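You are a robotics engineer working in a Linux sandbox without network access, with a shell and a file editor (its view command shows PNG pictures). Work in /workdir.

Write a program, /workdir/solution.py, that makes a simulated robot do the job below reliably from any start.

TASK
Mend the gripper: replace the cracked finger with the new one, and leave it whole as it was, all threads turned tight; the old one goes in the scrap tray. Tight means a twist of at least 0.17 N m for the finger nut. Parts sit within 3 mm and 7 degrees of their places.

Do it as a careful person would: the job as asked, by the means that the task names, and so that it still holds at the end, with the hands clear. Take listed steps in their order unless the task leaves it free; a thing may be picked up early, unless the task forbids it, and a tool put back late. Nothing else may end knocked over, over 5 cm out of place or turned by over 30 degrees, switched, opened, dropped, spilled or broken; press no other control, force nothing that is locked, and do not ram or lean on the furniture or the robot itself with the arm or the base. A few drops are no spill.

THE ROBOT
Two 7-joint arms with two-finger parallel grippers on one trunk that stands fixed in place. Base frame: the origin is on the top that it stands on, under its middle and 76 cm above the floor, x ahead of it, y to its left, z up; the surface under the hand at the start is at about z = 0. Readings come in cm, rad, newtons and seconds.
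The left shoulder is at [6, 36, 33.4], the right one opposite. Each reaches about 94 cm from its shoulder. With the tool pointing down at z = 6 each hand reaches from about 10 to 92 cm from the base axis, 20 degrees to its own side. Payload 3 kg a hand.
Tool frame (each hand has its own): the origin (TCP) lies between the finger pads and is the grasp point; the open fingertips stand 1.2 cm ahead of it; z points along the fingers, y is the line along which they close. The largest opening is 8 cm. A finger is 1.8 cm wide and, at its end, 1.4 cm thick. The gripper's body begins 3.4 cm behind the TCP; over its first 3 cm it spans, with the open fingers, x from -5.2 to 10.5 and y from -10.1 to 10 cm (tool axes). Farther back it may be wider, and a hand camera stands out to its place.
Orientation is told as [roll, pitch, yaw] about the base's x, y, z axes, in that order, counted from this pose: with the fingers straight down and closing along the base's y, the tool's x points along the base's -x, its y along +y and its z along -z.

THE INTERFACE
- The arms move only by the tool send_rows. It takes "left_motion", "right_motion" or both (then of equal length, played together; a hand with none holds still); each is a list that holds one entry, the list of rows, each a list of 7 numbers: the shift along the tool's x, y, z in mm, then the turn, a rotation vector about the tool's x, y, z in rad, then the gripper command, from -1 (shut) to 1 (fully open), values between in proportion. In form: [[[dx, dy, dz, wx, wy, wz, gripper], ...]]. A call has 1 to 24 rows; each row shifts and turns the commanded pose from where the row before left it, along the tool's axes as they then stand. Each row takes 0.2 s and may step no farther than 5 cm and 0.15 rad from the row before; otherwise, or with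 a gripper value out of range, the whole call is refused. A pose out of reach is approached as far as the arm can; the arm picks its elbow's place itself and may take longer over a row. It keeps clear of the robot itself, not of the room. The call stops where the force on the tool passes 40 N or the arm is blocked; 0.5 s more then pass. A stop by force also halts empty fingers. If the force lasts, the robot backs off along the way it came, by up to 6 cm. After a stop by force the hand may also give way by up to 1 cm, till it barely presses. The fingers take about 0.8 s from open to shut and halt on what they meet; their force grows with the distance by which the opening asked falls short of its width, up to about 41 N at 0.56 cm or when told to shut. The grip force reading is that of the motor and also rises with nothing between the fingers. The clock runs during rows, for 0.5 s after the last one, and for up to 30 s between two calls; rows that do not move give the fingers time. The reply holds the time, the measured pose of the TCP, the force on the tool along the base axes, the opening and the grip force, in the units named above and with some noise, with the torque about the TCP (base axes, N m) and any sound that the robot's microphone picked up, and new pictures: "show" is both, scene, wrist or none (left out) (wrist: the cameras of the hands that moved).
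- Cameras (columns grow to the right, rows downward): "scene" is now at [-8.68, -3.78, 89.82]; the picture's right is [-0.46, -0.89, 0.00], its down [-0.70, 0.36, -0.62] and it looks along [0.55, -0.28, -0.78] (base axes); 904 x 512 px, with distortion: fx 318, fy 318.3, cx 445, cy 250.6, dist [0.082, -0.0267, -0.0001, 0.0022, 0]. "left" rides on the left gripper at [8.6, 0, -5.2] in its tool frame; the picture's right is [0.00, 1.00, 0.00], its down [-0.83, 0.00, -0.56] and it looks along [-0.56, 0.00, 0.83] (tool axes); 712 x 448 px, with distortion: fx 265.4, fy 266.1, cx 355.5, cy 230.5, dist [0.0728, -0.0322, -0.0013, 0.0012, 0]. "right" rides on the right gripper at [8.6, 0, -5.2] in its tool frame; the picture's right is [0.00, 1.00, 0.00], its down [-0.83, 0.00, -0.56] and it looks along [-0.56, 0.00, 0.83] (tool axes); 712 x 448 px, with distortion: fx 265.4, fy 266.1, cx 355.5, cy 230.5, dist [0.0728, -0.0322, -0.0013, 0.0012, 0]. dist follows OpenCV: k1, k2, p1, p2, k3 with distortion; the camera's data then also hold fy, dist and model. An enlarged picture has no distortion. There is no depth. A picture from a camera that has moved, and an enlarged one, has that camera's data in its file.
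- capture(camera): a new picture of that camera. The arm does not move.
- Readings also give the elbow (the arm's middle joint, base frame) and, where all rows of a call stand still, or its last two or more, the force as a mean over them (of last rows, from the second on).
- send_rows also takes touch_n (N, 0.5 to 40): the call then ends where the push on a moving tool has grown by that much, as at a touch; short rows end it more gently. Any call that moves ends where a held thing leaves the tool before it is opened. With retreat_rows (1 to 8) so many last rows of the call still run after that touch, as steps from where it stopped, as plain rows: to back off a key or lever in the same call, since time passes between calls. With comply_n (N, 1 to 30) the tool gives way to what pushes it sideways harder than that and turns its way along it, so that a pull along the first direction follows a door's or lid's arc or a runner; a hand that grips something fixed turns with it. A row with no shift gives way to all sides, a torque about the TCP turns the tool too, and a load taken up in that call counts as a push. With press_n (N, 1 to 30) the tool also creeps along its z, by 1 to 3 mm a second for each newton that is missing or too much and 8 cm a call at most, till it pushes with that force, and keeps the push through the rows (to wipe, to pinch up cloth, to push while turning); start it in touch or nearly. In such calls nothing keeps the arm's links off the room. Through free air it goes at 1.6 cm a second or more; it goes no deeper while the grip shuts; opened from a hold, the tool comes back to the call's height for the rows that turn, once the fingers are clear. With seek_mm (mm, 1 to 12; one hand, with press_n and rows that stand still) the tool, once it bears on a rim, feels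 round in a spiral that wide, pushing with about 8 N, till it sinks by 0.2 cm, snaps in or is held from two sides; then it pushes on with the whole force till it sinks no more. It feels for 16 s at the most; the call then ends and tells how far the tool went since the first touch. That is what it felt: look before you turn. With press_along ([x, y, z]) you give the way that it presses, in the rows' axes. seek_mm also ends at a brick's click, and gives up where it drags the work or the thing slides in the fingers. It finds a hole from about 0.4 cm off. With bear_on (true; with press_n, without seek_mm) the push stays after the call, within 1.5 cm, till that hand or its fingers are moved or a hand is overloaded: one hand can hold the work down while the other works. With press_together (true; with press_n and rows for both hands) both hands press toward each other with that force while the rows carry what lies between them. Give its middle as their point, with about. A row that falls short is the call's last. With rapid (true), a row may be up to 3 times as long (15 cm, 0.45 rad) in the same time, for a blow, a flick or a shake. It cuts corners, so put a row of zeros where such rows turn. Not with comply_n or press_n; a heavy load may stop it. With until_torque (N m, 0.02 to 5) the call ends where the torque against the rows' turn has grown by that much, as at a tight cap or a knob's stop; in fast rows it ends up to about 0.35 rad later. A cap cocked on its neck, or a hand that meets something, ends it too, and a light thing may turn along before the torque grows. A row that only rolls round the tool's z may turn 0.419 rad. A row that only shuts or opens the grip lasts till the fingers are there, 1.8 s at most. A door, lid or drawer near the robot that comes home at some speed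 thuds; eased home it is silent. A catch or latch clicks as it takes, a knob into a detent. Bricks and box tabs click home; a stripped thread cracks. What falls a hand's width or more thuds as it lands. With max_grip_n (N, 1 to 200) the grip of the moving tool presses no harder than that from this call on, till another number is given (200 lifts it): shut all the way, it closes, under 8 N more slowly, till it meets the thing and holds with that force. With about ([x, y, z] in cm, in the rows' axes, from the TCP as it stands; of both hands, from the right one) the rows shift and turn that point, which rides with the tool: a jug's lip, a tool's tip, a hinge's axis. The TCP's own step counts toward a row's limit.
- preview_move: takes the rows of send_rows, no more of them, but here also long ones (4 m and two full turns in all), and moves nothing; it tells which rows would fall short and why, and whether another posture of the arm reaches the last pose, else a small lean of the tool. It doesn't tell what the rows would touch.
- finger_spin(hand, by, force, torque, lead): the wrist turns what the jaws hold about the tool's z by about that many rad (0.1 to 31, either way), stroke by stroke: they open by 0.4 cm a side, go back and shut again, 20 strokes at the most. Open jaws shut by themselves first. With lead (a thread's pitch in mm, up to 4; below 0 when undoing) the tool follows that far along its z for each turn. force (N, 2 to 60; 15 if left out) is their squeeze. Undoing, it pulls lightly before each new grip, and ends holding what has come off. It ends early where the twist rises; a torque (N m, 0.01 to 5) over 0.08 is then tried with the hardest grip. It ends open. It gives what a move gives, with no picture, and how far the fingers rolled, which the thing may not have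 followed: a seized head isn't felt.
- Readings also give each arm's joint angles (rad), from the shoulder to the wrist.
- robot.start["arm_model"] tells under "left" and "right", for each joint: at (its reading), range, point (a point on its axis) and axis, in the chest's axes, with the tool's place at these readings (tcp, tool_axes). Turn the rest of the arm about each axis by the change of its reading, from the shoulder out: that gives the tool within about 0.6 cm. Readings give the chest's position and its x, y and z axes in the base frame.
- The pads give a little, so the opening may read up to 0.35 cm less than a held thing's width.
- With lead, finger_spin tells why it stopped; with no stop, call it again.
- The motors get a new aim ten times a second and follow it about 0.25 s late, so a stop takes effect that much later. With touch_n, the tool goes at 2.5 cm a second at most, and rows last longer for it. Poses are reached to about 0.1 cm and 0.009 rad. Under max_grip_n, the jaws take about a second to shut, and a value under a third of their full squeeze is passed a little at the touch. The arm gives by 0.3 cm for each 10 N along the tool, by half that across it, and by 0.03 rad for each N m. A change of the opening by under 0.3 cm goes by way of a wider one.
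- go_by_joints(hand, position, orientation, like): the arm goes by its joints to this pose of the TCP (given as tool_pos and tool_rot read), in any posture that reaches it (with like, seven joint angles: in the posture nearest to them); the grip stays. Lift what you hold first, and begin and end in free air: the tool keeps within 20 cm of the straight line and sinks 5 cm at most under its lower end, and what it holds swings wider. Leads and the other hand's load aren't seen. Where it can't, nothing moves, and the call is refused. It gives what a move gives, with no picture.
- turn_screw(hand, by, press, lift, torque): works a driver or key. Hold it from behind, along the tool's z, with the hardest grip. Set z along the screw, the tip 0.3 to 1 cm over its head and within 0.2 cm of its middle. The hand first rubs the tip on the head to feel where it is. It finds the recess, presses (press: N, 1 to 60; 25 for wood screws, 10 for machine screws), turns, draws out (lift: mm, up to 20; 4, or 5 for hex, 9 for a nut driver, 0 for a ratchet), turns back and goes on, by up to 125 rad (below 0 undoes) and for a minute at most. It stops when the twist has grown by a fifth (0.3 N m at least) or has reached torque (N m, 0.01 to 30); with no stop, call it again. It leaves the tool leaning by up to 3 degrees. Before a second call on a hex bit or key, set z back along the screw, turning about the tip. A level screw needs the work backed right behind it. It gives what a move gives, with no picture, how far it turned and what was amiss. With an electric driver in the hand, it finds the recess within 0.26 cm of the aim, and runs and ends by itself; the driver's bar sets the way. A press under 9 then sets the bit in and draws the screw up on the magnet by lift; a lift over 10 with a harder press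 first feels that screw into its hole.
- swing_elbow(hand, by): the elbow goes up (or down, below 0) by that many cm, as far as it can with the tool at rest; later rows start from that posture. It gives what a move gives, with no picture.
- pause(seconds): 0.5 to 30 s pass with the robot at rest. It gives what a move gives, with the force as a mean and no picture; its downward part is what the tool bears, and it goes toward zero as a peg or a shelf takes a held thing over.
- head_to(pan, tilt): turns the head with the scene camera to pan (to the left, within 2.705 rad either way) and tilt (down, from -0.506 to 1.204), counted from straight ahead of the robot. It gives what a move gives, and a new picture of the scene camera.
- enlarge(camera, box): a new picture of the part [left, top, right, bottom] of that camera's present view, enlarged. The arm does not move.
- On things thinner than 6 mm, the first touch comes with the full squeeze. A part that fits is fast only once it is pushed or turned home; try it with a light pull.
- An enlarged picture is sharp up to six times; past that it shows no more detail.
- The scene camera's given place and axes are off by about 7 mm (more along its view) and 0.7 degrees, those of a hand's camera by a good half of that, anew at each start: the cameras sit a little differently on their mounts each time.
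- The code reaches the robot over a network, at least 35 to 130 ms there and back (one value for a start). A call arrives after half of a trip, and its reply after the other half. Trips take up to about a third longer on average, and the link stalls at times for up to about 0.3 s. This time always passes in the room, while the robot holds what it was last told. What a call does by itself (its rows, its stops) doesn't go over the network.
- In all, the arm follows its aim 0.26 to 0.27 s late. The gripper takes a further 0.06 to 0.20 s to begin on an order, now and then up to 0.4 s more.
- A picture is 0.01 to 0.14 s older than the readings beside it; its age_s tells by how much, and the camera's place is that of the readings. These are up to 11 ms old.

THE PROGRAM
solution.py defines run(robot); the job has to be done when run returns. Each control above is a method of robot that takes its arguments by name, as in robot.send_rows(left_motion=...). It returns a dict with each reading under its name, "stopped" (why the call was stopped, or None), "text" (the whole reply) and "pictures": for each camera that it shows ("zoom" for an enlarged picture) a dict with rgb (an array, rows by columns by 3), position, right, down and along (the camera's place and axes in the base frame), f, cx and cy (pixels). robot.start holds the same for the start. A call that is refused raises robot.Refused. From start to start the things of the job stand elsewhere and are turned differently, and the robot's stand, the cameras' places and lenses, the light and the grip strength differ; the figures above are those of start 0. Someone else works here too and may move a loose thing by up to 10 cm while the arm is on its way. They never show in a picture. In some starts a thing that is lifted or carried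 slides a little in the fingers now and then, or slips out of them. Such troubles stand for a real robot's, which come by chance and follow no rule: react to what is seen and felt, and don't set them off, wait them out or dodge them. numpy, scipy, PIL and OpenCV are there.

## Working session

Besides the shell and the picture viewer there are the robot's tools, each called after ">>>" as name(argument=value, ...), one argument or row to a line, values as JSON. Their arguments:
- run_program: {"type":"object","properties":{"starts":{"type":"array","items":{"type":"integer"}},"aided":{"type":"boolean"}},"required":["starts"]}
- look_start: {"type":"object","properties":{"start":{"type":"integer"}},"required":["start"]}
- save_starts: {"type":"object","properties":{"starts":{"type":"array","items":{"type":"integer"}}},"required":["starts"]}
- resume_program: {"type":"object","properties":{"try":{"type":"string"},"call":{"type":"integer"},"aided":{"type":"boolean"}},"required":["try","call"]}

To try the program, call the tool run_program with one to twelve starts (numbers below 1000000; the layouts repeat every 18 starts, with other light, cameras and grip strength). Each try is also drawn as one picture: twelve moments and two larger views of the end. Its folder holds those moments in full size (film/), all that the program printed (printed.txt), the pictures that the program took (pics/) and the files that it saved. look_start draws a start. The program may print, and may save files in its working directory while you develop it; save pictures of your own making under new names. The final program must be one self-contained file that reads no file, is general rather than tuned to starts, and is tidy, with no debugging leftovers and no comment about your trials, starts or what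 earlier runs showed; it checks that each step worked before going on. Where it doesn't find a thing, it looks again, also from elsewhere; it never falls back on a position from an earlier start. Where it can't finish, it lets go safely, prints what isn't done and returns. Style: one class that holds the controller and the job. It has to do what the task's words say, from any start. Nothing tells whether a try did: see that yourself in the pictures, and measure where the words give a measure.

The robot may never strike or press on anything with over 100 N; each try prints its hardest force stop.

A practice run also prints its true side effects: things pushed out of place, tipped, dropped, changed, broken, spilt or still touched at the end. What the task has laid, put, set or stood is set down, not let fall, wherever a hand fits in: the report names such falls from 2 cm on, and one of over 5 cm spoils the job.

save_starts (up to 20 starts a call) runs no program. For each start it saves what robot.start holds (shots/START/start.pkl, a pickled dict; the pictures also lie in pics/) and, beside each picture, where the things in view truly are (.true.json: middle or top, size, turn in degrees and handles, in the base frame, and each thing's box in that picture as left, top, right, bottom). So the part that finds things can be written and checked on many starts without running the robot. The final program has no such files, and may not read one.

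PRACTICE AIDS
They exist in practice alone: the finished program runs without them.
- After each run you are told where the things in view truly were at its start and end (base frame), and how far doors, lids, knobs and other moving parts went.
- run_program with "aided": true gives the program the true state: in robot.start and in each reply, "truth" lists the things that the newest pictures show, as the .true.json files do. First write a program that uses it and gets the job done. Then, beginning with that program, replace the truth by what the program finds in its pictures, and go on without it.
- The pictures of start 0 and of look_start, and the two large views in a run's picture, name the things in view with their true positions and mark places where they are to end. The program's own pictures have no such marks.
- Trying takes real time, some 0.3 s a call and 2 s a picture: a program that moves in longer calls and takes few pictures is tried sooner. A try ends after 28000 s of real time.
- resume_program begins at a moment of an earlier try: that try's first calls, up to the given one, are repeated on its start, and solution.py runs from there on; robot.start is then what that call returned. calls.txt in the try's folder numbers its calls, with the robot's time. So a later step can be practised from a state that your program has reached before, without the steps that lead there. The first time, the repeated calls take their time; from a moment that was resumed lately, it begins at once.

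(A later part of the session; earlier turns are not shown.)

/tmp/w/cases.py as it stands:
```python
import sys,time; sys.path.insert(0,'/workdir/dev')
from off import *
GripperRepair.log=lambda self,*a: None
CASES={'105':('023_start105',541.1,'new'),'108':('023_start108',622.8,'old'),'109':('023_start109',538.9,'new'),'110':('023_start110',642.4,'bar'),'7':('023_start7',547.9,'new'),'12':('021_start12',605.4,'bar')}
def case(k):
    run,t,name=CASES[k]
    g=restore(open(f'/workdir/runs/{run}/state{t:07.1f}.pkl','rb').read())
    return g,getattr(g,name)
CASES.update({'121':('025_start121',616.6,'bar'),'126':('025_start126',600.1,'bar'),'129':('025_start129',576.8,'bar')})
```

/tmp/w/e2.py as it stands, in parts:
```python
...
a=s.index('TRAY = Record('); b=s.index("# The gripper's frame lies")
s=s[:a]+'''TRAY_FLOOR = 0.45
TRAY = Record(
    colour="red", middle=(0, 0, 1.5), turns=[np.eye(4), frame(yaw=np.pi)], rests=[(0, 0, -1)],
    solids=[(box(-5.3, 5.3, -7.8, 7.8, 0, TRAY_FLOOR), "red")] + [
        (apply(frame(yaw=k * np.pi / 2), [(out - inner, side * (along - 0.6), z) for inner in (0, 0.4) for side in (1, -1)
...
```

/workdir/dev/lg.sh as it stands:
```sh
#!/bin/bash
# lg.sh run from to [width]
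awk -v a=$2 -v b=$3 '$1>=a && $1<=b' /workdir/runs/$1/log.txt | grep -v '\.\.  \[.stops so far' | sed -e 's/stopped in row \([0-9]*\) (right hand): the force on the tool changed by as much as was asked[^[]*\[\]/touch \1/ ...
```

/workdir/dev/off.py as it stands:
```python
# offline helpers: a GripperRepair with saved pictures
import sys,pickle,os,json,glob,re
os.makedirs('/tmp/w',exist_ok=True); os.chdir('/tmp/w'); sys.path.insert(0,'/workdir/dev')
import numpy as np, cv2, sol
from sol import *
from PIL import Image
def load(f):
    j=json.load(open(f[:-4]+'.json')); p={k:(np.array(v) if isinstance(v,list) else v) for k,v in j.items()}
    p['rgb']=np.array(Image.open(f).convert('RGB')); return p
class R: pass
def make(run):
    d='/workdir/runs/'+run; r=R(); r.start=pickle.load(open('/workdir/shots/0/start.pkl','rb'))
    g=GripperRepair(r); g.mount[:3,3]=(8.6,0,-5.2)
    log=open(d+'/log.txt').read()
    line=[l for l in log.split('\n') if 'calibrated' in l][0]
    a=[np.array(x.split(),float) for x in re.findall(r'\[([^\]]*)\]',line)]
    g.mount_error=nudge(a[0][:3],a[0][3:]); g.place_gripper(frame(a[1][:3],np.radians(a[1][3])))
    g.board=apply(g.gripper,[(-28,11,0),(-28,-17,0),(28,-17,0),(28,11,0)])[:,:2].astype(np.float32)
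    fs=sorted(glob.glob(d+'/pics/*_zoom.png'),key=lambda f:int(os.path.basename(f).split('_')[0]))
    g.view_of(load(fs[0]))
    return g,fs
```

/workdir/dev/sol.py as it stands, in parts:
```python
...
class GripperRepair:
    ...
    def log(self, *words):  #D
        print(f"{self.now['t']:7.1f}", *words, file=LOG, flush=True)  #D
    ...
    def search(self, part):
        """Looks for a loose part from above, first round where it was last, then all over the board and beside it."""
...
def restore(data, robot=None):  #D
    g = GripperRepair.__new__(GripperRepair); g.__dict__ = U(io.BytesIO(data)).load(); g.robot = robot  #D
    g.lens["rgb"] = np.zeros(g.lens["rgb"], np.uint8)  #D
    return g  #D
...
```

>>> run_program(
  starts=[133,134,135,136,137,138,139,140,141,142,143,146],
  aided=true,
)

```text
start 133: the program ran to its end; ended at 1150 s after 783 calls; force stops 0; side effects: none; picture: runs/026_start133/film.png
truly, at the start (base frame, cm): new finger middle [65.8, -17.9, 4.1], turned 147.0 degrees; clamp bar middle [57.5, -21.1, 11.1], turned 45.0 degrees; new finger middle [49.1, -29.3, 12.9], turned -135.0 degrees; clamp bar middle [47.9, -30.6, 11.1], turned 45.0 degrees; finger nut middle [59.1, -22.6, 13.3], turned 45.0 degrees; finger nut middle [55.9, -19.4, 13.3], turned 45.0 degrees; finger nut middle [49.5, -32.2, 13.3], turned 45.0 degrees; finger nut middle [46.2, -29.0, 13.3], turned 45.0 degrees; cracked finger middle [56.2, -22.3, 12.9], turned 45.0 degrees; scrap tray top [39.6, -41.7, 1.3], turned 45.0 degrees; gripper middle [52.7, -25.8, 6.9], turned 45.0 degrees; gripper leaflet middle [22.4, -5.6, 13.3], turned 41.0 degrees; scrap tray middle [39.6, -41.7, 2.4], turned 45.0 degrees; gripper service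 board middle [54.8, -27.9, 0.5], turned 45.0 degrees
truly, at the end (base frame, cm): new finger middle [56.2, -22.1, 12.9], turned 45.0 degrees; clamp bar middle [57.5, -20.9, 11.1], turned 46.0 degrees; new finger middle [49.1, -29.2, 12.9], turned -135.0 degrees; clamp bar middle [47.9, -30.5, 11.1], turned 45.0 degrees; finger nut middle [59.1, -22.5, 13.3], turned 102.0 degrees; finger nut middle [55.8, -19.2, 13.3], turned 65.0 degrees; finger nut middle [49.5, -32.1, 13.3], turned 25.0 degrees; finger nut middle [46.2, -28.9, 13.3], turned 29.0 degrees; cracked finger middle [39.5, -41.7, 4.5], turned 135.0 degrees; scrap tray top [39.6, -41.6, 1.3], turned 45.0 degrees; gripper middle [52.6, -25.7, 6.9], turned 45.0 degrees; gripper service board middle [54.8, -27.9, 0.5], turned 45.0 degrees; scrap tray middle [39.6, -41.6, 2.4], turned 45.0 degrees; flat wooden bar middle [45.5, 28.6, 0.8], turned 72.0 degrees; gripper leaflet middle [22.4, -5.6, 13.3], turned 41.0 degrees; small play cup middle [36.1, 39.9, 3.0], turned 45.0 degrees
While trying to put on the finger nut: the finger nut was dropped on purpose.
The gripper is mended.

start 134: the program ran to its end; ended at 1064 s after 686 calls; force stops 0; side effects: none; picture: runs/026_start134/film.png
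truly, at the start (base frame, cm): new finger middle [67.1, -15.5, 4.1], turned -168.0 degrees; clamp bar middle [57.5, -21.1, 11.1], turned 45.0 degrees; new finger middle [49.1, -29.4, 12.9], turned -135.0 degrees; clamp bar middle [47.9, -30.6, 11.1], turned 45.0 degrees; finger nut middle [59.1, -22.6, 13.3], turned 45.0 degrees; finger nut middle [55.9, -19.4, 13.3], turned 45.0 degrees; finger nut middle [49.5, -32.3, 13.3], turned 45.0 degrees; finger nut middle [46.2, -29.0, 13.3], turned 45.0 degrees; cracked finger middle [56.2, -22.3, 12.9], turned 45.0 degrees; scrap tray top [39.6, -41.7, 1.3], turned 45.0 degrees; scrap tray middle [39.6, -41.7, 2.4], turned 45.0 degrees; gripper middle [52.7, -25.8, 6.9], turned 45.0 degrees; gripper leaflet middle [26.4, -1.6, 13.3], turned 41.0 degrees; toy eggplant middle [68.9, 15.5, 1.6], turned 54.0 degrees; small screwdriver middle [54.2, 23.9, 0.7], turned 92.0 degrees; gripper service board middle [54.8, -27.9, 0.5], turned 45.0 degrees
truly, at the end (base frame, cm): new finger middle [56.4, -22.4, 12.9], turned 45.0 degrees; clamp bar middle [57.7, -21.1, 11.1], turned 45.0 degrees; new finger middle [49.3, -29.4, 12.9], turned -135.0 degrees; clamp bar middle [48.0, -30.6, 11.1], turned 45.0 degrees; finger nut middle [59.3, -22.7, 13.3], turned 120.0 degrees; finger nut middle [56.0, -19.4, 13.3], turned 99.0 degrees; finger nut middle [49.6, -32.3, 13.3], turned 27.0 degrees; finger nut middle [46.4, -29.0, 13.3], turned 30.0 degrees; cracked finger middle [39.6, -41.8, 4.5], turned 135.0 degrees; scrap tray top [39.7, -41.7, 1.3], turned 45.0 degrees; gripper middle [52.8, -25.9, 6.9], turned 45.0 degrees; gripper service board middle [54.9, -28.0, 0.5], turned 45.0 degrees; scrap tray middle [39.7, -41.7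, 2.4], turned 45.0 degrees; gripper leaflet middle [26.4, -1.6, 13.3], turned 41.0 degrees; flat wooden bar middle [45.5, 28.6, 0.8], turned 72.0 degrees; small play cup middle [36.1, 39.9, 3.0], turned 45.0 degrees
The gripper is mended.

start 135: the program ran to its end; ended at 1050 s after 714 calls; force stops 0; side effects: none; picture: runs/026_start135/film.png
truly, at the start (base frame, cm): new finger middle [65.1, -10.1, 4.1], turned 105.0 degrees; clamp bar middle [57.5, -21.1, 11.1], turned 44.0 degrees; new finger middle [49.1, -29.4, 12.9], turned -135.0 degrees; clamp bar middle [47.9, -30.6, 11.1], turned 45.0 degrees; finger nut middle [59.1, -22.6, 13.3], turned 45.0 degrees; finger nut middle [55.9, -19.4, 13.3], turned 45.0 degrees; finger nut middle [49.5, -32.3, 13.3], turned 45.0 degrees; finger nut middle [46.2, -29.0, 13.3], turned 45.0 degrees; cracked finger middle [56.2, -22.3, 12.9], turned 45.0 degrees; scrap tray top [39.6, -41.7, 1.3], turned 45.0 degrees; gripper middle [52.7, -25.8, 6.9], turned 45.0 degrees; scrap tray middle [39.6, -41.7, 2.4], turned 45.0 degrees; gripper leaflet middle [25.4, -9.5, 13.3], turned 42.0 degrees; gripper service board middle [54.8, -27.9, 0.5], turned 45.0 degrees; toy eggplant middle [68.9, 15.5, 1.6], turned 54.0 degrees
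truly, at the end (base frame, cm): new finger middle [56.2, -22.3, 12.9], turned 45.0 degrees; clamp bar middle [57.4, -21.0, 11.1], turned 46.0 degrees; new finger middle [49.1, -29.4, 12.9], turned -135.0 degrees; clamp bar middle [47.8, -30.7, 11.1], turned 45.0 degrees; finger nut middle [59.0, -22.6, 13.3], turned 104.0 degrees; finger nut middle [55.8, -19.4, 13.3], turned 102.0 degrees; finger nut middle [49.5, -32.3, 13.3], turned 27.0 degrees; finger nut middle [46.2, -29.0, 13.3], turned 28.0 degrees; cracked finger middle [39.6, -41.8, 4.5], turned 135.0 degrees; scrap tray top [39.5, -41.8, 1.3], turned 45.0 degrees; gripper middle [52.6, -25.8, 6.9], turned 45.0 degrees; gripper service board middle [54.8, -28.0, 0.5], turned 45.0 degrees; gripper leaflet middle [25.4, -9.5, 13.3], turned 42.0 degrees; scrap tray middle [39.5, -41.8, 2.4], turned 45.0 degrees; flat wooden bar middle [45.5, 28.6, 0.8], turned 72.0 degrees; small play cup middle [36.1, 39.9, 3.0], turned 45.0 degrees
While trying to put on the finger nut: the finger nut was dropped on purpose.
The gripper is mended.

start 136: the program ran to its end; ended at 1281 s after 946 calls; force stops 0; side effects: none; picture: runs/026_start136/film.png
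truly, at the start (base frame, cm): new finger middle [59.7, -34.1, 4.1], turned -131.0 degrees; clamp bar middle [57.5, -21.1, 11.1], turned 45.0 degrees; new finger middle [49.1, -29.4, 12.9], turned -135.0 degrees; clamp bar middle [47.9, -30.6, 11.1], turned 45.0 degrees; finger nut middle [59.1, -22.6, 13.3], turned 45.0 degrees; finger nut middle [55.9, -19.4, 13.3], turned 45.0 degrees; finger nut middle [49.5, -32.3, 13.3], turned 45.0 degrees; finger nut middle [46.2, -29.0, 13.3], turned 45.0 degrees; cracked finger middle [56.2, -22.3, 12.9], turned 45.0 degrees; scrap tray top [39.6, -41.7, 1.3], turned 45.0 degrees; gripper leaflet middle [28.6, -4.9, 13.3], turned 42.0 degrees; scrap tray middle [39.6, -41.7, 2.4], turned 45.0 degrees; gripper middle [52.7, -25.8, 6.9], turned 45.0 degrees; small screwdriver middle [54.2, 23.9, 0.7], turned 92.0 degrees; marker middle [39.9, 24.5, 0.9], turned 128.0 degrees; toy eggplant middle [68.9, 15.5, 1.6], turned 54.0 degrees
truly, at the end (base frame, cm): new finger middle [56.5, -22.4, 12.9], turned 44.0 degrees; clamp bar middle [57.8, -21.2, 11.1], turned 44.0 degrees; new finger middle [49.3, -29.4, 12.9], turned -136.0 degrees; clamp bar middle [48.0, -30.6, 11.1], turned 44.0 degrees; finger nut middle [59.4, -22.8, 13.3], turned 95.0 degrees; finger nut middle [56.2, -19.5, 13.3], turned 103.0 degrees; finger nut middle [49.6, -32.3, 13.3], turned 23.0 degrees; finger nut middle [46.4, -28.9, 13.3], turned 27.0 degrees; cracked finger middle [39.7, -41.8, 4.5], turned 135.0 degrees; scrap tray top [39.7, -41.8, 1.3], turned 45.0 degrees; gripper middle [52.9, -25.9, 6.9], turned 44.0 degrees; gripper service board middle [55.0, -28.0, 0.5], turned 45.0 degrees; gripper leaflet middle [28.6, -4.9, 13.3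], turned 42.0 degrees; scrap tray middle [39.7, -41.8, 2.4], turned 45.0 degrees; flat wooden bar middle [45.5, 28.6, 0.8], turned 72.0 degrees; small play cup middle [36.1, 39.9, 3.0], turned 45.0 degrees
While trying to put on the new finger: the new finger is no longer where it was.
While trying to put on the finger nut: the finger nut was dropped on purpose.
The gripper is mended.

start 137: the program ran to its end; ended at 1093 s after 726 calls; force stops 0; side effects: none; picture: runs/026_start137/film.png
truly, at the start (base frame, cm): new finger middle [71.3, -22.5, 4.1], turned -139.0 degrees; clamp bar middle [57.5, -21.1, 11.1], turned 45.0 degrees; new finger middle [49.1, -29.3, 12.9], turned -135.0 degrees; clamp bar middle [47.9, -30.6, 11.1], turned 45.0 degrees; finger nut middle [59.1, -22.6, 13.3], turned 45.0 degrees; finger nut middle [55.9, -19.4, 13.3], turned 45.0 degrees; finger nut middle [49.5, -32.2, 13.3], turned 45.0 degrees; finger nut middle [46.2, -29.0, 13.3], turned 45.0 degrees; cracked finger middle [56.2, -22.3, 12.9], turned 45.0 degrees; scrap tray top [39.6, -41.7, 1.3], turned 45.0 degrees; scrap tray middle [39.6, -41.7, 2.4], turned 45.0 degrees; toy eggplant middle [68.9, 15.5, 1.6], turned 54.0 degrees; gripper middle [52.7, -25.8, 6.9], turned 45.0 degrees; gripper leaflet middle [30.1, -3.6, 13.3], turned 37.0 degrees; small screwdriver middle [54.2, 23.9, 0.7], turned 92.0 degrees
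truly, at the end (base frame, cm): new finger middle [56.3, -22.2, 12.9], turned 45.0 degrees; clamp bar middle [57.5, -21.0, 11.1], turned 45.0 degrees; new finger middle [49.1, -29.3, 12.9], turned -135.0 degrees; clamp bar middle [47.9, -30.6, 11.1], turned 45.0 degrees; finger nut middle [59.1, -22.6, 13.3], turned 114.0 degrees; finger nut middle [55.8, -19.3, 13.3], turned 47.0 degrees; finger nut middle [49.5, -32.2, 13.3], turned 26.0 degrees; finger nut middle [46.2, -28.9, 13.3], turned 28.0 degrees; cracked finger middle [39.8, -41.6, 4.5], turned 135.0 degrees; scrap tray top [39.6, -41.7, 1.3], turned 45.0 degrees; gripper middle [52.7, -25.7, 6.9], turned 45.0 degrees; gripper service board middle [54.8, -27.9, 0.5], turned 45.0 degrees; gripper leaflet middle [30.1, -3.6, 13.3], turned 37.0 degrees; scrap tray middle [39.6, -41.7, 2.4], turned 45.0 degrees; flat wooden bar middle [45.5, 28.6, 0.8], turned 72.0 degrees; small play cup middle [36.1, 39.9, 3.0], turned 45.0 degrees
While trying to put on the finger nut: the finger nut was dropped on purpose.
The gripper is mended.

start 138: the program ran to its end; ended at 1164 s after 827 calls; force stops 0; side effects: none; picture: runs/026_start138/film.png
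truly, at the start (base frame, cm): new finger middle [75.7, -23.8, 4.1], turned 65.0 degrees; clamp bar middle [57.5, -21.1, 11.1], turned 45.0 degrees; new finger middle [49.1, -29.3, 12.9], turned -135.0 degrees; clamp bar middle [47.9, -30.6, 11.1], turned 45.0 degrees; finger nut middle [59.1, -22.6, 13.3], turned 45.0 degrees; finger nut middle [55.9, -19.4, 13.3], turned 45.0 degrees; finger nut middle [49.5, -32.2, 13.3], turned 45.0 degrees; finger nut middle [46.2, -29.0, 13.3], turned 45.0 degrees; cracked finger middle [56.2, -22.3, 12.9], turned 45.0 degrees; scrap tray top [39.6, -41.7, 1.3], turned 45.0 degrees; scrap tray middle [39.6, -41.7, 2.4], turned 45.0 degrees; toy eggplant middle [68.9, 15.5, 1.6], turned 54.0 degrees; gripper middle [52.7, -25.8, 6.9], turned 45.0 degrees; small screwdriver middle [54.2, 23.9, 0.7], turned 92.0 degrees; gripper leaflet middle [27.9, -2.0, 13.3], turned 34.0 degrees; toy carrot middle [70.2, 25.7, 2.0], turned 115.0 degrees
truly, at the end (base frame, cm): new finger middle [56.5, -22.4, 12.9], turned 44.0 degrees; clamp bar middle [57.9, -21.1, 11.1], turned 45.0 degrees; new finger middle [49.3, -29.3, 12.9], turned -136.0 degrees; clamp bar middle [48.0, -30.6, 11.1], turned 44.0 degrees; finger nut middle [59.4, -22.8, 13.3], turned 104.0 degrees; finger nut middle [56.2, -19.5, 13.3], turned 51.0 degrees; finger nut middle [49.6, -32.2, 13.3], turned 24.0 degrees; finger nut middle [46.4, -28.9, 13.3], turned 30.0 degrees; cracked finger middle [39.9, -41.8, 4.5], turned 135.0 degrees; scrap tray top [39.7, -41.7, 1.3], turned 45.0 degrees; gripper middle [52.9, -25.8, 6.9], turned 44.0 degrees; gripper service board middle [55.0, -28.0, 0.5], turned 45.0 degrees; scrap tray middle [39.7, -41.7, 2.4], turned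 45.0 degrees; gripper leaflet middle [27.9, -2.0, 13.3], turned 34.0 degrees; flat wooden bar middle [45.5, 28.6, 0.8], turned 72.0 degrees; small play cup middle [36.1, 39.9, 3.0], turned 45.0 degrees
While trying to put on the new finger: the new finger is no longer where it was.
While trying to put on the clamp bar: the clamp bar was dropped on purpose.
The gripper is mended.

start 139: the program ran to its end; ended at 1223 s after 924 calls; force stops 0; side effects: none; picture: runs/026_start139/film.png
truly, at the start (base frame, cm): new finger middle [58.1, -36.8, 4.1], turned -171.0 degrees; clamp bar middle [57.5, -21.1, 11.1], turned 45.0 degrees; new finger middle [49.1, -29.4, 12.9], turned -135.0 degrees; clamp bar middle [47.9, -30.6, 11.1], turned 45.0 degrees; finger nut middle [59.1, -22.6, 13.3], turned 45.0 degrees; finger nut middle [55.9, -19.4, 13.3], turned 45.0 degrees; finger nut middle [49.5, -32.3, 13.3], turned 45.0 degrees; finger nut middle [46.2, -29.0, 13.3], turned 45.0 degrees; cracked finger middle [56.2, -22.3, 12.9], turned 45.0 degrees; scrap tray top [39.6, -41.7, 1.3], turned 45.0 degrees; scrap tray middle [39.6, -41.7, 2.4], turned 45.0 degrees; gripper leaflet middle [24.5, -7.0, 13.3], turned 52.0 degrees; gripper middle [52.7, -25.8, 6.9], turned 45.0 degrees; gripper service board middle [54.8, -27.9, 0.5], turned 45.0 degrees
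truly, at the end (base frame, cm): new finger middle [56.6, -22.5, 12.9], turned 44.0 degrees; clamp bar middle [57.8, -21.2, 11.1], turned 45.0 degrees; new finger middle [49.3, -29.4, 12.9], turned -136.0 degrees; clamp bar middle [48.1, -30.7, 11.1], turned 44.0 degrees; finger nut middle [59.4, -22.8, 13.3], turned 111.0 degrees; finger nut middle [56.2, -19.5, 13.3], turned 109.0 degrees; finger nut middle [49.7, -32.3, 13.3], turned 24.0 degrees; finger nut middle [46.4, -29.0, 13.3], turned 27.0 degrees; cracked finger middle [39.9, -41.8, 4.5], turned 135.0 degrees; scrap tray top [39.7, -41.8, 1.3], turned 45.0 degrees; gripper middle [52.9, -25.9, 6.9], turned 44.0 degrees; gripper service board middle [55.0, -28.0, 0.5], turned 45.0 degrees; gripper leaflet middle [24.5, -7.0, 13.3], turned 52.0 degrees; scrap tray middle [39.7, -41.8, 2.4], turned 45.0 degrees; flat wooden bar middle [45.5, 28.6, 0.8], turned 72.0 degrees; small play cup middle [36.1, 39.9, 3.0], turned 45.0 degrees
While trying to put on the new finger: the new finger is no longer where it was.
While trying to put on the finger nut: the finger nut was dropped on purpose.
The gripper is mended.

start 140: the program ran to its end; ended at 1279 s after 896 calls; force stops 0; side effects: none; picture: runs/026_start140/film.png
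truly, at the start (base frame, cm): new finger middle [63.2, -9.9, 4.1], turned -137.0 degrees; clamp bar middle [57.4, -21.0, 11.1], turned 45.0 degrees; new finger middle [49.1, -29.4, 12.9], turned -135.0 degrees; clamp bar middle [47.9, -30.6, 11.1], turned 45.0 degrees; finger nut middle [59.1, -22.6, 13.3], turned 45.0 degrees; finger nut middle [55.9, -19.4, 13.3], turned 45.0 degrees; finger nut middle [49.5, -32.3, 13.3], turned 45.0 degrees; finger nut middle [46.2, -29.0, 13.3], turned 45.0 degrees; cracked finger middle [56.2, -22.3, 12.9], turned 45.0 degrees; scrap tray top [39.6, -41.7, 1.3], turned 45.0 degrees; toy eggplant middle [68.9, 15.5, 1.6], turned 54.0 degrees; gripper middle [52.7, -25.8, 6.9], turned 45.0 degrees; scrap tray middle [39.6, -41.7, 2.4], turned 45.0 degrees; gripper leaflet middle [29.8, -1.5, 13.3], turned 46.0 degrees; gripper service board middle [54.8, -27.9, 0.5], turned 45.0 degrees; small screwdriver middle [54.2, 23.9, 0.7], turned 92.0 degrees
truly, at the end (base frame, cm): new finger middle [56.1, -21.3, 12.9], turned 50.0 degrees; clamp bar middle [57.3, -20.2, 11.1], turned 50.0 degrees; new finger middle [49.6, -29.1, 12.9], turned -130.0 degrees; clamp bar middle [48.5, -30.4, 11.1], turned 50.0 degrees; finger nut middle [59.0, -21.6, 13.3], turned 55.0 degrees; finger nut middle [55.5, -18.6, 13.3], turned 113.0 degrees; finger nut middle [50.2, -31.9, 13.3], turned 30.0 degrees; finger nut middle [46.7, -29.0, 13.3], turned 35.0 degrees; cracked finger middle [39.6, -41.5, 4.5], turned 135.0 degrees; scrap tray top [39.5, -41.8, 1.3], turned 45.0 degrees; gripper middle [52.9, -25.3, 6.9], turned 50.0 degrees; gripper service board middle [54.7, -28.0, 0.5], turned 45.0 degrees; gripper leaflet middle [29.8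, -1.5, 13.3], turned 46.0 degrees; scrap tray middle [39.5, -41.8, 2.4], turned 45.0 degrees; flat wooden bar middle [45.5, 28.6, 0.8], turned 72.0 degrees; small play cup middle [36.1, 39.9, 3.0], turned 45.0 degrees
While trying to take off the finger nut: a nut does not come off.
While trying to take off the finger nut: a nut does not come off.
While trying to put on the clamp bar: the clamp bar was dropped on purpose.
While trying to put on the finger nut: the finger nut was dropped on purpose.
The gripper is mended.

start 141: the program ran to its end; ended at 1228 s after 821 calls; force stops 0; side effects: none; picture: runs/026_start141/film.png
truly, at the start (base frame, cm): new finger middle [66.0, -31.9, 4.1], turned -109.0 degrees; clamp bar middle [57.5, -21.1, 11.1], turned 45.0 degrees; new finger middle [49.1, -29.4, 12.9], turned -135.0 degrees; clamp bar middle [47.9, -30.6, 11.1], turned 45.0 degrees; finger nut middle [59.1, -22.6, 13.3], turned 45.0 degrees; finger nut middle [55.9, -19.4, 13.3], turned 45.0 degrees; finger nut middle [49.5, -32.3, 13.3], turned 45.0 degrees; finger nut middle [46.2, -29.0, 13.3], turned 45.0 degrees; cracked finger middle [56.2, -22.3, 12.9], turned 45.0 degrees; scrap tray top [39.6, -41.7, 1.3], turned 45.0 degrees; gripper middle [52.7, -25.8, 6.9], turned 45.0 degrees; gripper leaflet middle [26.8, -1.5, 13.3], turned 32.0 degrees; scrap tray middle [39.6, -41.7, 2.4], turned 45.0 degrees; gripper service board middle [54.8, -27.9, 0.5], turned 45.0 degrees; toy eggplant middle [68.9, 15.5, 1.6], turned 54.0 degrees; small screwdriver middle [54.2, 23.9, 0.7], turned 92.0 degrees
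truly, at the end (base frame, cm): new finger middle [56.1, -22.3, 12.9], turned 45.0 degrees; clamp bar middle [57.4, -21.0, 11.1], turned 46.0 degrees; new finger middle [49.1, -29.4, 12.9], turned -134.0 degrees; clamp bar middle [47.8, -30.7, 11.1], turned 46.0 degrees; finger nut middle [59.0, -22.6, 13.3], turned 94.0 degrees; finger nut middle [55.7, -19.4, 13.3], turned 101.0 degrees; finger nut middle [49.4, -32.3, 13.3], turned 25.0 degrees; finger nut middle [46.2, -29.1, 13.3], turned 28.0 degrees; cracked finger middle [39.7, -41.9, 4.5], turned 135.0 degrees; scrap tray top [39.5, -41.8, 1.3], turned 45.0 degrees; gripper middle [52.6, -25.8, 6.9], turned 46.0 degrees; gripper service board middle [54.7, -28.0, 0.5], turned 45.0 degrees; scrap tray middle [39.5, -41.8, 2.4], turned 45.0 degrees; gripper leaflet middle [26.8, -1.5, 13.3], turned 32.0 degrees; flat wooden bar middle [45.5, 28.6, 0.8], turned 72.0 degrees; small play cup middle [36.1, 39.9, 3.0], turned 45.0 degrees
While trying to take off the finger nut: the finger nut slipped out of the hand.
While trying to put on the finger nut: the finger nut slipped out of the hand.
The gripper is mended.

start 142: the program ran to its end; ended at 1273 s after 697 calls; force stops 0; side effects: none; picture: runs/026_start142/film.png
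truly, at the start (base frame, cm): new finger middle [65.9, -15.9, 4.1], turned -66.0 degrees; clamp bar middle [57.5, -21.1, 11.1], turned 45.0 degrees; new finger middle [49.1, -29.4, 12.9], turned -135.0 degrees; clamp bar middle [47.9, -30.6, 11.1], turned 45.0 degrees; finger nut middle [59.1, -22.6, 13.3], turned 45.0 degrees; finger nut middle [55.9, -19.4, 13.3], turned 45.0 degrees; finger nut middle [49.5, -32.3, 13.3], turned 45.0 degrees; finger nut middle [46.2, -29.0, 13.3], turned 45.0 degrees; cracked finger middle [56.2, -22.3, 12.9], turned 45.0 degrees; scrap tray top [39.6, -41.7, 1.3], turned 45.0 degrees; gripper leaflet middle [41.7, -3.5, 13.3], turned 44.0 degrees; scrap tray middle [39.6, -41.7, 2.4], turned 45.0 degrees; gripper middle [52.7, -25.8, 6.9], turned 45.0 degrees; gripper service board middle [54.8, -27.9, 0.5], turned 45.0 degrees
truly, at the end (base frame, cm): new finger middle [56.4, -22.4, 12.9], turned 45.0 degrees; clamp bar middle [57.6, -21.1, 11.1], turned 45.0 degrees; new finger middle [49.2, -29.4, 12.9], turned -135.0 degrees; clamp bar middle [47.9, -30.7, 11.1], turned 45.0 degrees; finger nut middle [59.2, -22.7, 13.3], turned 135.0 degrees; finger nut middle [54.8, -13.0, 2.0], turned -173.0 degrees; finger nut middle [49.6, -32.3, 13.3], turned 45.0 degrees; finger nut middle [46.3, -29.0, 13.3], turned 45.0 degrees; cracked finger middle [39.6, -41.7, 4.5], turned 135.0 degrees; scrap tray top [39.6, -41.8, 1.3], turned 45.0 degrees; gripper middle [52.8, -25.9, 6.9], turned 45.0 degrees; gripper leaflet middle [41.7, -3.5, 13.3], turned 44.0 degrees; gripper service board middle [54.9, -28.0, 0.5], turned 45.0 degrees; scrap tray middle [39.6, -41.8, 2.4], turned 45.0 degrees; flat wooden bar middle [45.5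, 28.6, 0.8], turned 72.0 degrees; small play cup middle [36.1, 39.9, 3.0], turned 45.0 degrees
While trying to take off the cracked finger: the cracked finger slipped out of the hand.
While trying to put on the new finger: the new finger was dropped on purpose.
While trying to put on the finger nut: the finger nut was dropped on purpose.
While trying to put on the finger nut: the hand cannot get at the finger nut.
While trying to put on the finger nut: the hand cannot get at the finger nut.
While trying to put on the finger nut: the hand cannot get at the finger nut.
While trying to put on the finger nut: the hand cannot get at the finger nut.
While trying to put on the finger nut: the hand cannot get at the finger nut.
While trying to put on the finger nut: the hand cannot get at the finger nut.
While trying to put on the finger nut: the hand cannot get at the finger nut.
Not done: put on the finger nut; tighten the new finger's nuts; tighten the other finger's nuts; check the work.

start 143: the program ran to its end; ended at 1214 s after 816 calls; force stops 0; side effects: none; picture: runs/026_start143/film.png
truly, at the start (base frame, cm): new finger middle [82.1, -17.6, 4.1], turned -151.0 degrees; clamp bar middle [57.5, -21.1, 11.1], turned 45.0 degrees; new finger middle [49.1, -29.4, 12.9], turned -135.0 degrees; clamp bar middle [47.9, -30.6, 11.1], turned 45.0 degrees; finger nut middle [59.1, -22.6, 13.3], turned 45.0 degrees; finger nut middle [55.9, -19.4, 13.3], turned 45.0 degrees; finger nut middle [49.5, -32.3, 13.3], turned 45.0 degrees; finger nut middle [46.2, -29.0, 13.3], turned 45.0 degrees; cracked finger middle [56.2, -22.3, 12.9], turned 45.0 degrees; scrap tray top [39.6, -41.7, 1.3], turned 45.0 degrees; scrap tray middle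 [39.6, -41.7, 2.4], turned 45.0 degrees; gripper leaflet middle [27.0, -5.9, 13.3], turned 48.0 degrees; gripper middle [52.7, -25.8, 6.9], turned 45.0 degrees; gripper service board middle [54.8, -27.9, 0.5], turned 45.0 degrees
truly, at the end (base frame, cm): new finger middle [56.2, -22.2, 12.9], turned 45.0 degrees; clamp bar middle [57.5, -20.9, 11.1], turned 45.0 degrees; new finger middle [49.2, -29.2, 12.9], turned -135.0 degrees; clamp bar middle [47.9, -30.5, 11.1], turned 45.0 degrees; finger nut middle [59.1, -22.5, 13.3], turned 91.0 degrees; finger nut middle [55.9, -19.3, 13.3], turned 101.0 degrees; finger nut middle [49.5, -32.1, 13.3], turned 28.0 degrees; finger nut middle [46.3, -28.9, 13.3], turned 28.0 degrees; cracked finger middle [39.7, -41.9, 4.5], turned 135.0 degrees; scrap tray top [39.6, -41.7, 1.3], turned 45.0 degrees; gripper middle [52.7, -25.7, 6.9], turned 45.0 degrees; gripper service board middle [54.8, -27.9, 0.5], turned 45.0 degrees; gripper leaflet middle [27.0, -5.9, 13.3], turned 48.0 degrees; scrap tray middle [39.6, -41.7, 2.4], turned 45.0 degrees; flat wooden bar middle [45.5, 28.6, 0.8], turned 72.0 degrees; small play cup middle [36.1, 39.9, 3.0], turned 45.0 degrees
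While trying to put on the clamp bar: the clamp bar was dropped on purpose.
While trying to put on the finger nut: the finger nut was dropped on purpose.
While trying to put on the finger nut: the finger nut was dropped on purpose.
The gripper is mended.

start 146: the program ran to its end; ended at 1070 s after 716 calls; force stops 0; side effects: none; picture: runs/026_start146/film.png
truly, at the start (base frame, cm): new finger middle [77.1, -10.9, 4.1], turned 9.0 degrees; clamp bar middle [57.5, -21.1, 11.1], turned 45.0 degrees; new finger middle [49.1, -29.4, 12.9], turned -135.0 degrees; clamp bar middle [47.9, -30.6, 11.1], turned 45.0 degrees; finger nut middle [59.1, -22.6, 13.3], turned 45.0 degrees; finger nut middle [55.9, -19.4, 13.3], turned 45.0 degrees; finger nut middle [49.5, -32.3, 13.3], turned 45.0 degrees; finger nut middle [46.2, -29.0, 13.3], turned 45.0 degrees; cracked finger middle [56.2, -22.3, 12.9], turned 45.0 degrees; scrap tray top [39.6, -41.7, 1.3], turned 45.0 degrees; gripper leaflet middle [42.3, -3.7, 13.3], turned 45.0 degrees; scrap tray middle [39.6, -41.7, 2.4], turned 45.0 degrees; gripper middle [52.7, -25.8, 6.9], turned 45.0 degrees; gripper service board middle [54.8, -27.9, 0.5], turned 45.0 degrees
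truly, at the end (base frame, cm): new finger middle [56.3, -22.3, 12.9], turned 45.0 degrees; clamp bar middle [57.7, -21.0, 11.1], turned 46.0 degrees; new finger middle [49.2, -29.4, 12.9], turned -135.0 degrees; clamp bar middle [48.0, -30.6, 11.1], turned 45.0 degrees; finger nut middle [59.2, -22.6, 13.3], turned 51.0 degrees; finger nut middle [55.9, -19.4, 13.3], turned 90.0 degrees; finger nut middle [49.6, -32.3, 13.3], turned 26.0 degrees; finger nut middle [46.3, -29.0, 13.3], turned 29.0 degrees; cracked finger middle [39.7, -41.7, 4.5], turned 135.0 degrees; scrap tray top [39.7, -41.8, 1.3], turned 45.0 degrees; gripper middle [52.8, -25.8, 6.9], turned 45.0 degrees; gripper leaflet middle [42.3, -3.7, 13.3], turned 45.0 degrees; gripper service board middle [54.9, -28.0, 0.5], turned 45.0 degrees; scrap tray middle [39.7, -41.8, 2.4], turned 45.0 degrees; flat wooden bar middle [45.5, 28.6, 0.8], turned 72.0 degrees; small play cup middle [36.1, 39.9, 3.0], turned 45.0 degrees
The gripper is mended.
```

```bash
cd /workdir; grep -c "elbow" runs/026_*/log.txt | tr '\n' ' '; echo; grep -h "elbow" runs/026_start13[69]/log.txt | cut -c1-190 | tail -30; echo; grep "TROUBLE" runs/026_start140/log.txt; dev/lg.sh 026_start140 85 215 170 | head -60
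```

```text
runs/026_start133/log.txt:3 runs/026_start134/log.txt:2 runs/026_start135/log.txt:4 runs/026_start136/log.txt:5 runs/026_start137/log.txt:2 runs/026_start138/log.txt:4 runs/026_start139/log.txt:3 runs/026_start140/log.txt:4 runs/026_start141/log.txt:3 runs/026_start142/log.txt:2 runs/026_start143/log.txt:3 runs/026_start146/log.txt:3 
   35.9    elbow [0.019, -0.78, 0.541, 2.861, -0.41, 0.787, -1.621] [0.515, -0.665, 0.054, 2.819, -0.808, 0.981, -1.328] 1.2 None [0.07 0.02 0.24]
   42.5    elbow [0.949, -0.431, -0.737, 2.58, -0.412, 0.771, -2.833] [0.831, -0.394, -0.621, 2.585, -0.33, 0.752, -2.894] 7.4 None [ 0.01 -0.02  0.18]
  424.7    elbow [0.829, -0.365, -1.176, 2.798, -0.625, 0.586, -2.131] [0.536, -0.239, -0.831, 2.82, -0.349, 0.515, -2.325] 5.9 None [ 0.19 -0.14  0.01]
  554.7    elbow [-0.257, -0.457, 0.599, 2.48, -0.384, 0.813, -1.791] [-0.086, -0.414, 0.443, 2.473, -0.489, 0.845, -1.716] 5.5 None [-0.05  0.04  0.02]
  614.5    elbow [-0.157, -0.428, 0.504, 2.477, -0.457, 0.824, -1.735] [0.058, -0.389, 0.309, 2.466, -0.569, 0.867, -1.656] 3.9 None [ 0.09 -0.03  0.15]
   33.4    elbow [0.045, -0.754, 0.529, 2.88, -0.457, 0.775, -1.562] [0.271, -0.682, 0.295, 2.859, -0.668, 0.862, -1.408] 6.4 None [-0.1  -0.01  0.05]
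  587.1    elbow [-0.159, -0.431, 0.522, 2.478, -0.449, 0.827, -1.737] [0.052, -0.389, 0.328, 2.468, -0.56, 0.869, -1.656] 4.2 None [-0.02 -0.03 -0.01]
 1218.1    elbow [-0.175, -0.445, 0.532, 2.491, -0.428, 0.806, -1.758] [0.042, -0.4, 0.333, 2.48, -0.55, 0.85, -1.672] 4.2 None [-0.12 -0.05 -0.06]

  232.2 TROUBLE take off the finger nut a nut does not come off
  296.7 TROUBLE take off the finger nut a nut does not come off
  695.5 TROUBLE put on the clamp bar the clamp bar was dropped on purpose
  944.6 TROUBLE put on the finger nut the finger nut was dropped on purpose
 88.1 search scrap tray []
 90.8 search scrap tray [((0.96), ([ 38.2, -44. , -0.5]))]
 101.0 guesses [(0.97), (0.97)]
 101.0 refine scrap tray [ 39.51 -41.74 0.7 44.95 0.09 -0.01] mid [ 39.51 -41.74 2.2 ] tilt 0 moved [ 0.08 0.03 0.14 -0. 0. -0. ] support 0.78
 101.0 shows scrap tray 0.97
 101.0 shows scrap tray 0.97
 101.0 refine scrap tray [ 39.51 -41.74 0.7 44.95 0.09 -0.01] mid [ 39.51 -41.74 2.2 ] tilt 0 moved [ 0.08 0.03 0.14 -0. 0. -0. ] support 0.78
 101.0 shows scrap tray 0.97
 101.0 shows scrap tray 0.97
 101.0 confirm scrap tray 0.87
 101.0 FOUND scrap tray loose [ 39.51 -41.74 2.2 ] [ 39.51 -41.74 0.7 44.95 0.09 -0.01]
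 112.3 inspect 1 [-0.01 0.001 0.002 -0.001] support 0.79 [ 0.03 -0. 0.01 0. -0.01 0.07 0. -0. -0. -0. 0. -0. -0. -0. -0.01 -0. ]
 112.3 fresh finger nut [-0. -0. 0. -0. 0. 0.] 0.72
 128.1 approach 5 [0.06 0.01 0.02] q3 -0.213
 132.3 stroke 0 [0.07 0.08 0.06] [4.6, 2.9, 0.6] [0.01, 0.07, -0.04] 2.26
 142.6 stroke 1 [-0.04 0.05 0.07] [-0.7, 0.6, 2.4] [-0.02, 0.03, -0.01] 2.3
 152.0 stroke 2 [-0.1 0.07 0.04] [-2.2, 1.5, 0.4] [-0.21, 0.03, 0.02] 2.27
 160.6 stroke 3 [-0.08 0.08 0.09] [-1.3, 3.7, 0.2] [-0.02, -0.01, 0.01] 2.27
 168.9 TRUE finger nut (59.0, -22.5, 13.7, 15.0, 0)
 168.9 stroke 4 [-0.08 0.09 0.1 ] [-0.4, 2.3, -1.5] [0.06, -0.01, -0.02] 2.26
 177.5 stroke 5 [-0.06 0.09 0.12] [-2.9, 1.9, 2.5] [-0.02, 0.03, 0.02] 2.3
 187.3 stroke 6 [-0.05 0.11 0.08] [-1.2, 2.4, 3.3] [-0.01, -0.04, 0.05] 2.29
 196.6 stroke 7 [-0.18 0.05 0.1 ] [-7.6, 1.8, 5.1] [-0.04, 0.02, -0.01] 2.28
 205.4 stroke 8 [-0.07 0.08 0.02] [0.2, 5.9, 0.3] [0.01, -0.05, 0.03] 2.27
 206.4 .. touch 2 [-0.7, 2.7, -0.3]
```

```bash
cd /workdir && dev/lg.sh 026_start140 205 400 200 | head -90; grep -n "" runs/026_start140/calls.txt | sed -n '150,175p' | cut -c1-220
```

```text
 205.4 stroke 8 [-0.07 0.08 0.02] [0.2, 5.9, 0.3] [0.01, -0.05, 0.03] 2.27
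 206.4 .. touch 2 [-0.7, 2.7, -0.3]
 215.7 TRUE finger nut (59.1, -22.5, 14.1, -12.0, 1)
 215.7 stroke 9 [-0.2 0. 0. ] [-2.1, 1.1, -0.7] [0.06, 0.03, 0.01] 2.3
 216.9 TRUE finger nut (59.2, -22.7, 14.5, -13.0, 1)
 216.9 .. touch 3 [-0.4, 0.4, 4.3]
 226.3 stroke 10 [0.1 0.29 0.26] [2.0, 8.6, 0.6] [0.03, -0.05, -0.15] 2.29
 227.2 .. touch 2 [1.2, 1.3, 0.0]
 232.2 TROUBLE take off the finger nut a nut does not come off
 232.2 STEP take off the finger nut
 245.6 shows new finger 0.82
 245.6 shows scrap tray 0.92
 257.0 inspect 1 [ 0.18 0.195 -0.001 0.022] support 0.82 [ 0.03 -0. 0.01 -0. -0.01 0.07 -0.01 -0. 0. -0. 0.04 -0. -0. -0. -0. -0. ]
 257.0 fresh finger nut [ 0. -0. 0.75 -0. 0. 0. ] 0.86
 266.2 approach 5 [ 0.04 -0.03 0.06] q3 -0.585
 270.4 TRUE new finger (49.5, -29.3, 12.9, -133.0, 0)
 270.4 TRUE clamp bar (57.4, -20.6, 11.1, 47.0, 0)
 270.4 TRUE finger nut (49.9, -32.2, 13.3, 47.0, 0)
 270.4 TRUE finger nut (46.6, -29.1, 13.3, 47.0, 0)
 270.4 stroke 0 [0.03 0.14 0.05] [0.0, 2.7, 1.2] [0.03, 0.0, -0.22] 2.32
 271.4 .. touch 2 [3.0, 2.3, -0.7]
 276.8 TRUE clamp bar (48.3, -30.7, 11.1, 47.0, 0)
 276.8 TRUE finger nut (55.7, -19.1, 13.3, 47.0, 0)
 279.9 TRUE finger nut (59.1, -21.9, 14.0, 3.0, 0)
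 279.9 TRUE cracked finger (56.2, -21.7, 12.9, 49.0, 0)
 279.9 TRUE gripper (52.9, -25.5, 6.9, 49.0, 0)
 279.9 stroke 1 [0.02 0.49 0.32] [2.0, 9.7, 2.1] [0.1, 0.0, -0.14] 2.3
 281.0 .. touch 2 [0.1, 0.1, 0.2]
 290.2 TRUE clamp bar (57.3, -20.1, 11.3, 50.0, 1)
 290.2 TRUE finger nut (55.6, -18.7, 13.5, 50.0, 1)
 290.2 TRUE finger nut (50.3, -32.1, 13.3, 50.0, 1)
 290.2 stroke 2 [0.26 0.73 0.43] [6.9, 11.5, -0.7] [0.08, 0.01, -0.18] 2.31
 291.5 TRUE new finger (49.8, -29.1, 12.9, -131.0, 0)
 291.5 TRUE clamp bar (48.6, -30.5, 11.1, 49.0, 0)
 291.5 TRUE finger nut (59.0, -21.8, 14.4, 5.0, 7)
 291.5 .. touch 4 [1.1, -1.0, -0.8]
 296.7 TROUBLE take off the finger nut a nut does not come off
 296.7 STEP take off the finger nut
 310.4 shows new finger 0.82
 310.4 shows scrap tray 0.93
 322.2 inspect 1 [ 0.448 0.422 -0.019 0.053] support 0.82 [ 0.03 -0. -0. 0. 0. 0.07 -0.01 0. 0. 0.01 0. -0. -0. -0. -0. 0. ]
 322.2 fresh finger nut [ 0. 0.01 0.75 -0. 0. 0. ] 0.85
 322.2 POSTURE [1.559, 0.459, -1.309, 2.218, 0.588, 0.881, 0.855]
 329.6 straightened [0.291, 0.192, -0.005, 1.684, 0.005, 1.267, 0.0] None
 339.8 approach 5 [ 0.03 0.04 -0.02] q3 -0.115
 344.0 stroke 0 [0.03 0.08 0.05] [-0.1, -3.3, 3.3] [-0.1, 0.0, 0.03] 2.32
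 345.4 TRUE finger nut (59.1, -21.4, 15.1, -62.0, 1)
 348.3 TRUE finger nut (74.0, -19.9, 10.9, -82.0, 1)
 349.3 hold finger nut [-0.07 0.03 0.04 -0.01 -0.12 -0.35] support 0.79 w 2.32
 349.3 hold finger nut [-0.07 0.03 0.04 -0.01 -0.12 -0.35] support 0.79 w 2.32
 349.3 carry finger nut goal [ 73.8 -19.52 0.79 -175.81 0. 0. ] tool [ 73.87 -19.48 3.83 -175.81 0.12 -0.35]
 350.6 TRUE finger nut (74.2, -19.7, 10.4, -82.0, 1)
 354.2 TRUE finger nut (74.0, -19.6, 3.2, -82.0, 1)
 356.4 TRUE finger nut (74.0, -19.5, 2.5, -82.0, 1)
 356.4 .. touch 8 [-0.1, 0.1, 0.4]
 356.4 set down finger nut 0.01 [-0.1, 0.1, 0.4]
 359.8 refine finger nut [ 73.92 -19.6 0.79 -170.57 -0.04 0.07] mid [ 73.92 -19.6 2.59] tilt 0 moved [ 0.04 -0.02 -0. -0. 0. 0.09] support 0.96
 359.8 STEP take off the finger nut
 365.1 shows new finger 0.83
 365.1 shows finger nut 0.89
 365.1 shows scrap tray 0.93
 376.4 inspect 1 [-0.011 0.017 0.002 0.001] support 0.81 [ 0.02 -0.01 -0. 0. -0. 0.07 0.02 -0. -0. -0.01 0.02 0. ]
 376.4 fresh finger nut [-0. -0.01 0. 0. 0. 0. ] 0.63
 383.7 approach 3 [-0.01 -0.04 -0.07] q3 -0.056
 387.9 stroke 0 [0.07 0.04 0.02] [1.6, 2.0, 0.1] [0.01, 0.02, -0.05] 2.3
 396.3 stroke 1 [0.01 0.03 0.05] [0.2, 0.5, 0.2] [-0.02, 0.02, 0.02] 2.3
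150:150 247.6 s send_rows
151:151 249.4 s send_rows
152:152 250.2 s send_rows
153:153 251.2 s send_rows
154:154 251.3 s enlarge
155:155 253.1 s send_rows
156:156 254.1 s send_rows
157:157 254.2 s enlarge
158:158 256.0 s send_rows
159:159 257.0 s send_rows
160:160 257.1 s enlarge
161:161 259.4 s send_rows
162:162 261.2 s send_rows
163:163 262.2 s send_rows
164:164 263.2 s send_rows
165:165 264.2 s send_rows
166:166 265.2 s send_rows
167:167 266.2 s send_rows
168:168 267.2 s send_rows
169:169 270.4 s send_rows
170:170 271.4 s send_rows
171:171 272.4 s send_rows
172:172 275.6 s send_rows
173:173 276.8 s send_rows
174:174 279.9 s send_rows
175:175 281.0 s send_rows
```

```bash
cd /workdir && python3 - <<'E'
import glob,re,collections
import numpy as np
c=collections.Counter(); rows=[]
for f in sorted(glob.glob('runs/02[3456]_*/log.txt')):
    L=open(f).read().split('\n'); step=None; cur=None
    for l in L:
        if 'STEP' in l:
            if cur and cur['n']: rows.append(cur)
            cur=dict(f=f[5:17],n=0,touch=[],q3=None,err=0,F=0,t=l.split()[0]) if 'take off the finger nut' in l else None
        elif cur is not None:
            if 'approach' in l and cur['q3'] is None: cur['q3']=float(l.split()[-1])
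            if ' stroke ' in l:
                cur['n']+=1; a=[np.array(x.replace(',',' ').split(),float) for x in re.findall(r'\[([^\]]*)\]',l)]
                cur['err']=max(cur['err'],np.hypot(*a[0][:2])); cur['F']=max(cur['F'],np.hypot(*a[1][:2]))
            if 'the force on the tool changed' in l and 'hold' not in cur: cur['touch'].append((cur['n'],int(re.search(r'row (\d+)',l)[1])))
            if ' hold ' in l: cur['hold']=1
for r in rows: c[(r['n'],tuple(r['touch']))]+=1
for k,v in c.most_common(): print(v,k)
for r in sorted(rows,key=lambda r:-r['err'])[:12]: print(r)
print(np.percentile([r['err'] for r in rows],[10,50,90]),np.percentile([r['q3'] for r in rows],[2,10,50,90,98]))
E
```

```text
42 (10, ((9, 2),))
30 (10, ())
22 (10, ((9, 3),))
2 (1, ())
1 (16, ((9, 2), (10, 3), (11, 3), (12, 2), (13, 3), (14, 3), (15, 3), (16, 2)))
1 (11, ((9, 2), (10, 3), (11, 2)))
1 (3, ((1, 2), (2, 2), (3, 4)))
{'f': '026_start140', 'n': 3, 'touch': [(1, 2), (2, 2), (3, 4)], 'q3': -0.585, 'err': np.float64(0.7749193506423749), 'F': np.float64(13.411189358144192), 't': '232.2'}
{'f': '023_start106', 'n': 16, 'touch': [(9, 2), (10, 3), (11, 3), (12, 2), (13, 3), (14, 3), (15, 3), (16, 2)], 'q3': -0.283, 'err': np.float64(0.6312685640834652), 'F': np.float64(12.220065466273082), 't': '232.8'}
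{'f': '026_start140', 'n': 11, 'touch': [(9, 2), (10, 3), (11, 2)], 'q3': -0.213, 'err': np.float64(0.30675723300355934), 'F': np.float64(8.829496021857645), 't': '41.5'}
{'f': '026_start138', 'n': 10, 'touch': [], 'q3': -0.079, 'err': np.float64(0.2202271554554524), 'F': np.float64(8.039900496896712), 't': '210.5', 'hold': 1}
{'f': '026_start136', 'n': 10, 'touch': [(9, 3)], 'q3': -0.354, 'err': np.float64(0.21), 'F': np.float64(7.616429609731846), 't': '43.5', 'hold': 1}
{'f': '026_start142', 'n': 10, 'touch': [(9, 2)], 'q3': -0.096, 'err': np.float64(0.20024984394500786), 'F': np.float64(7.500666637039671), 't': '215.9', 'hold': 1}
{'f': '023_start110', 'n': 10, 'touch': [(9, 2)], 'q3': -0.012, 'err': np.float64(0.191049731745428), 'F': np.float64(9.546203433826456), 't': '211.4', 'hold': 1}
{'f': '024_start113', 'n': 10, 'touch': [(9, 2)], 'q3': 0.065, 'err': np.float64(0.18973665961010275), 'F': np.float64(6.931810730249349), 't': '38.8', 'hold': 1}
{'f': '023_start100', 'n': 10, 'touch': [(9, 2)], 'q3': -0.01, 'err': np.float64(0.18110770276274832), 'F': np.float64(6.2), 't': '38.0', 'hold': 1}
{'f': '026_start138', 'n': 10, 'touch': [(9, 2)], 'q3': -0.216, 'err': np.float64(0.18), 'F': np.float64(8.420213774008353), 't': '40.1', 'hold': 1}
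{'f': '026_start136', 'n': 10, 'touch': [], 'q3': -0.309, 'err': np.float64(0.1746424919657298), 'F': np.float64(7.805767098754612), 't': '212.1', 'hold': 1}
{'f': '024_start116', 'n': 10, 'touch': [], 'q3': 0.021, 'err': np.float64(0.1726267650163207), 'F': np.float64(8.902246907382427), 't': '37.3', 'hold': 1}
[0.07211103 0.1118034  0.17571399] [-0.45796 -0.2678  -0.031    0.022    0.08632]
```

```bash
cd /workdir && grep "TROUBLE\|FOUND" runs/026_start142/log.txt | cut -c1-170 | sed -n '1,14p'; grep " board \[" runs/026_start142/log.txt | cut -c1-400; cat >> /tmp/w/cases.py <<'E'
def case(k):
    run,t,name=CASES[k]
    g=restore(open(f'/workdir/runs/{run}/state{t:07.1f}.pkl','rb').read())
    return g,(g.nuts[int(name[3])] if name.startswith('nut') else getattr(g,name))
E
```

```text
   60.9   FOUND new finger loose [ 65.94 -16.     3.03] [ 66.69 -17.64   0.84 -65.43  -0.04  -0.15]
   81.1   FOUND scrap tray loose [ 39.66 -41.8    2.24] [ 39.66 -41.79   0.74  45.01  -0.16  -0.08]
  434.8 TROUBLE take off the cracked finger the cracked finger slipped out of the hand
  456.0   FOUND cracked finger loose [ 53.99 -24.68  11.87] [ 55.31 -23.4    9.7   44.03  -0.92  -0.02]
  543.7 TROUBLE put on the new finger the new finger was dropped on purpose
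  567.4   FOUND new finger mounted [ 56.39 -22.41  11.82] [ 57.65 -21.13   9.61  45.02   0.13   0.18]
  877.2 TROUBLE put on the finger nut the finger nut was dropped on purpose
  903.1   FOUND finger nut loose [ 54.91 -13.23   1.98] [ 54.05 -11.68   1.63 -63.68  78.9   -2.67]
  915.8 TROUBLE put on the finger nut the hand cannot get at the finger nut
  963.6 TROUBLE put on the finger nut the hand cannot get at the finger nut
 1014.8 TROUBLE put on the finger nut the hand cannot get at the finger nut
 1065.5 TROUBLE put on the finger nut the hand cannot get at the finger nut
 1122.3 TROUBLE put on the finger nut the hand cannot get at the finger nut
 1173.1 TROUBLE put on the finger nut the hand cannot get at the finger nut
   11.2   board [[-27.5, 10.5], [-27.5, -17.0], [28.0, -17.0], [28.0, 10.5]] 1.0 1388.25 [[-13.0, 14.5], [27.0, 12.5], [29.0, 12.5], [44.0, 36.0], [45.0, 39.0], [45.0, 45.0], [-20.5, 45.0], [-20.5, 43.0], [-20.0, 41.0], [-16.0, 25.5]]
```

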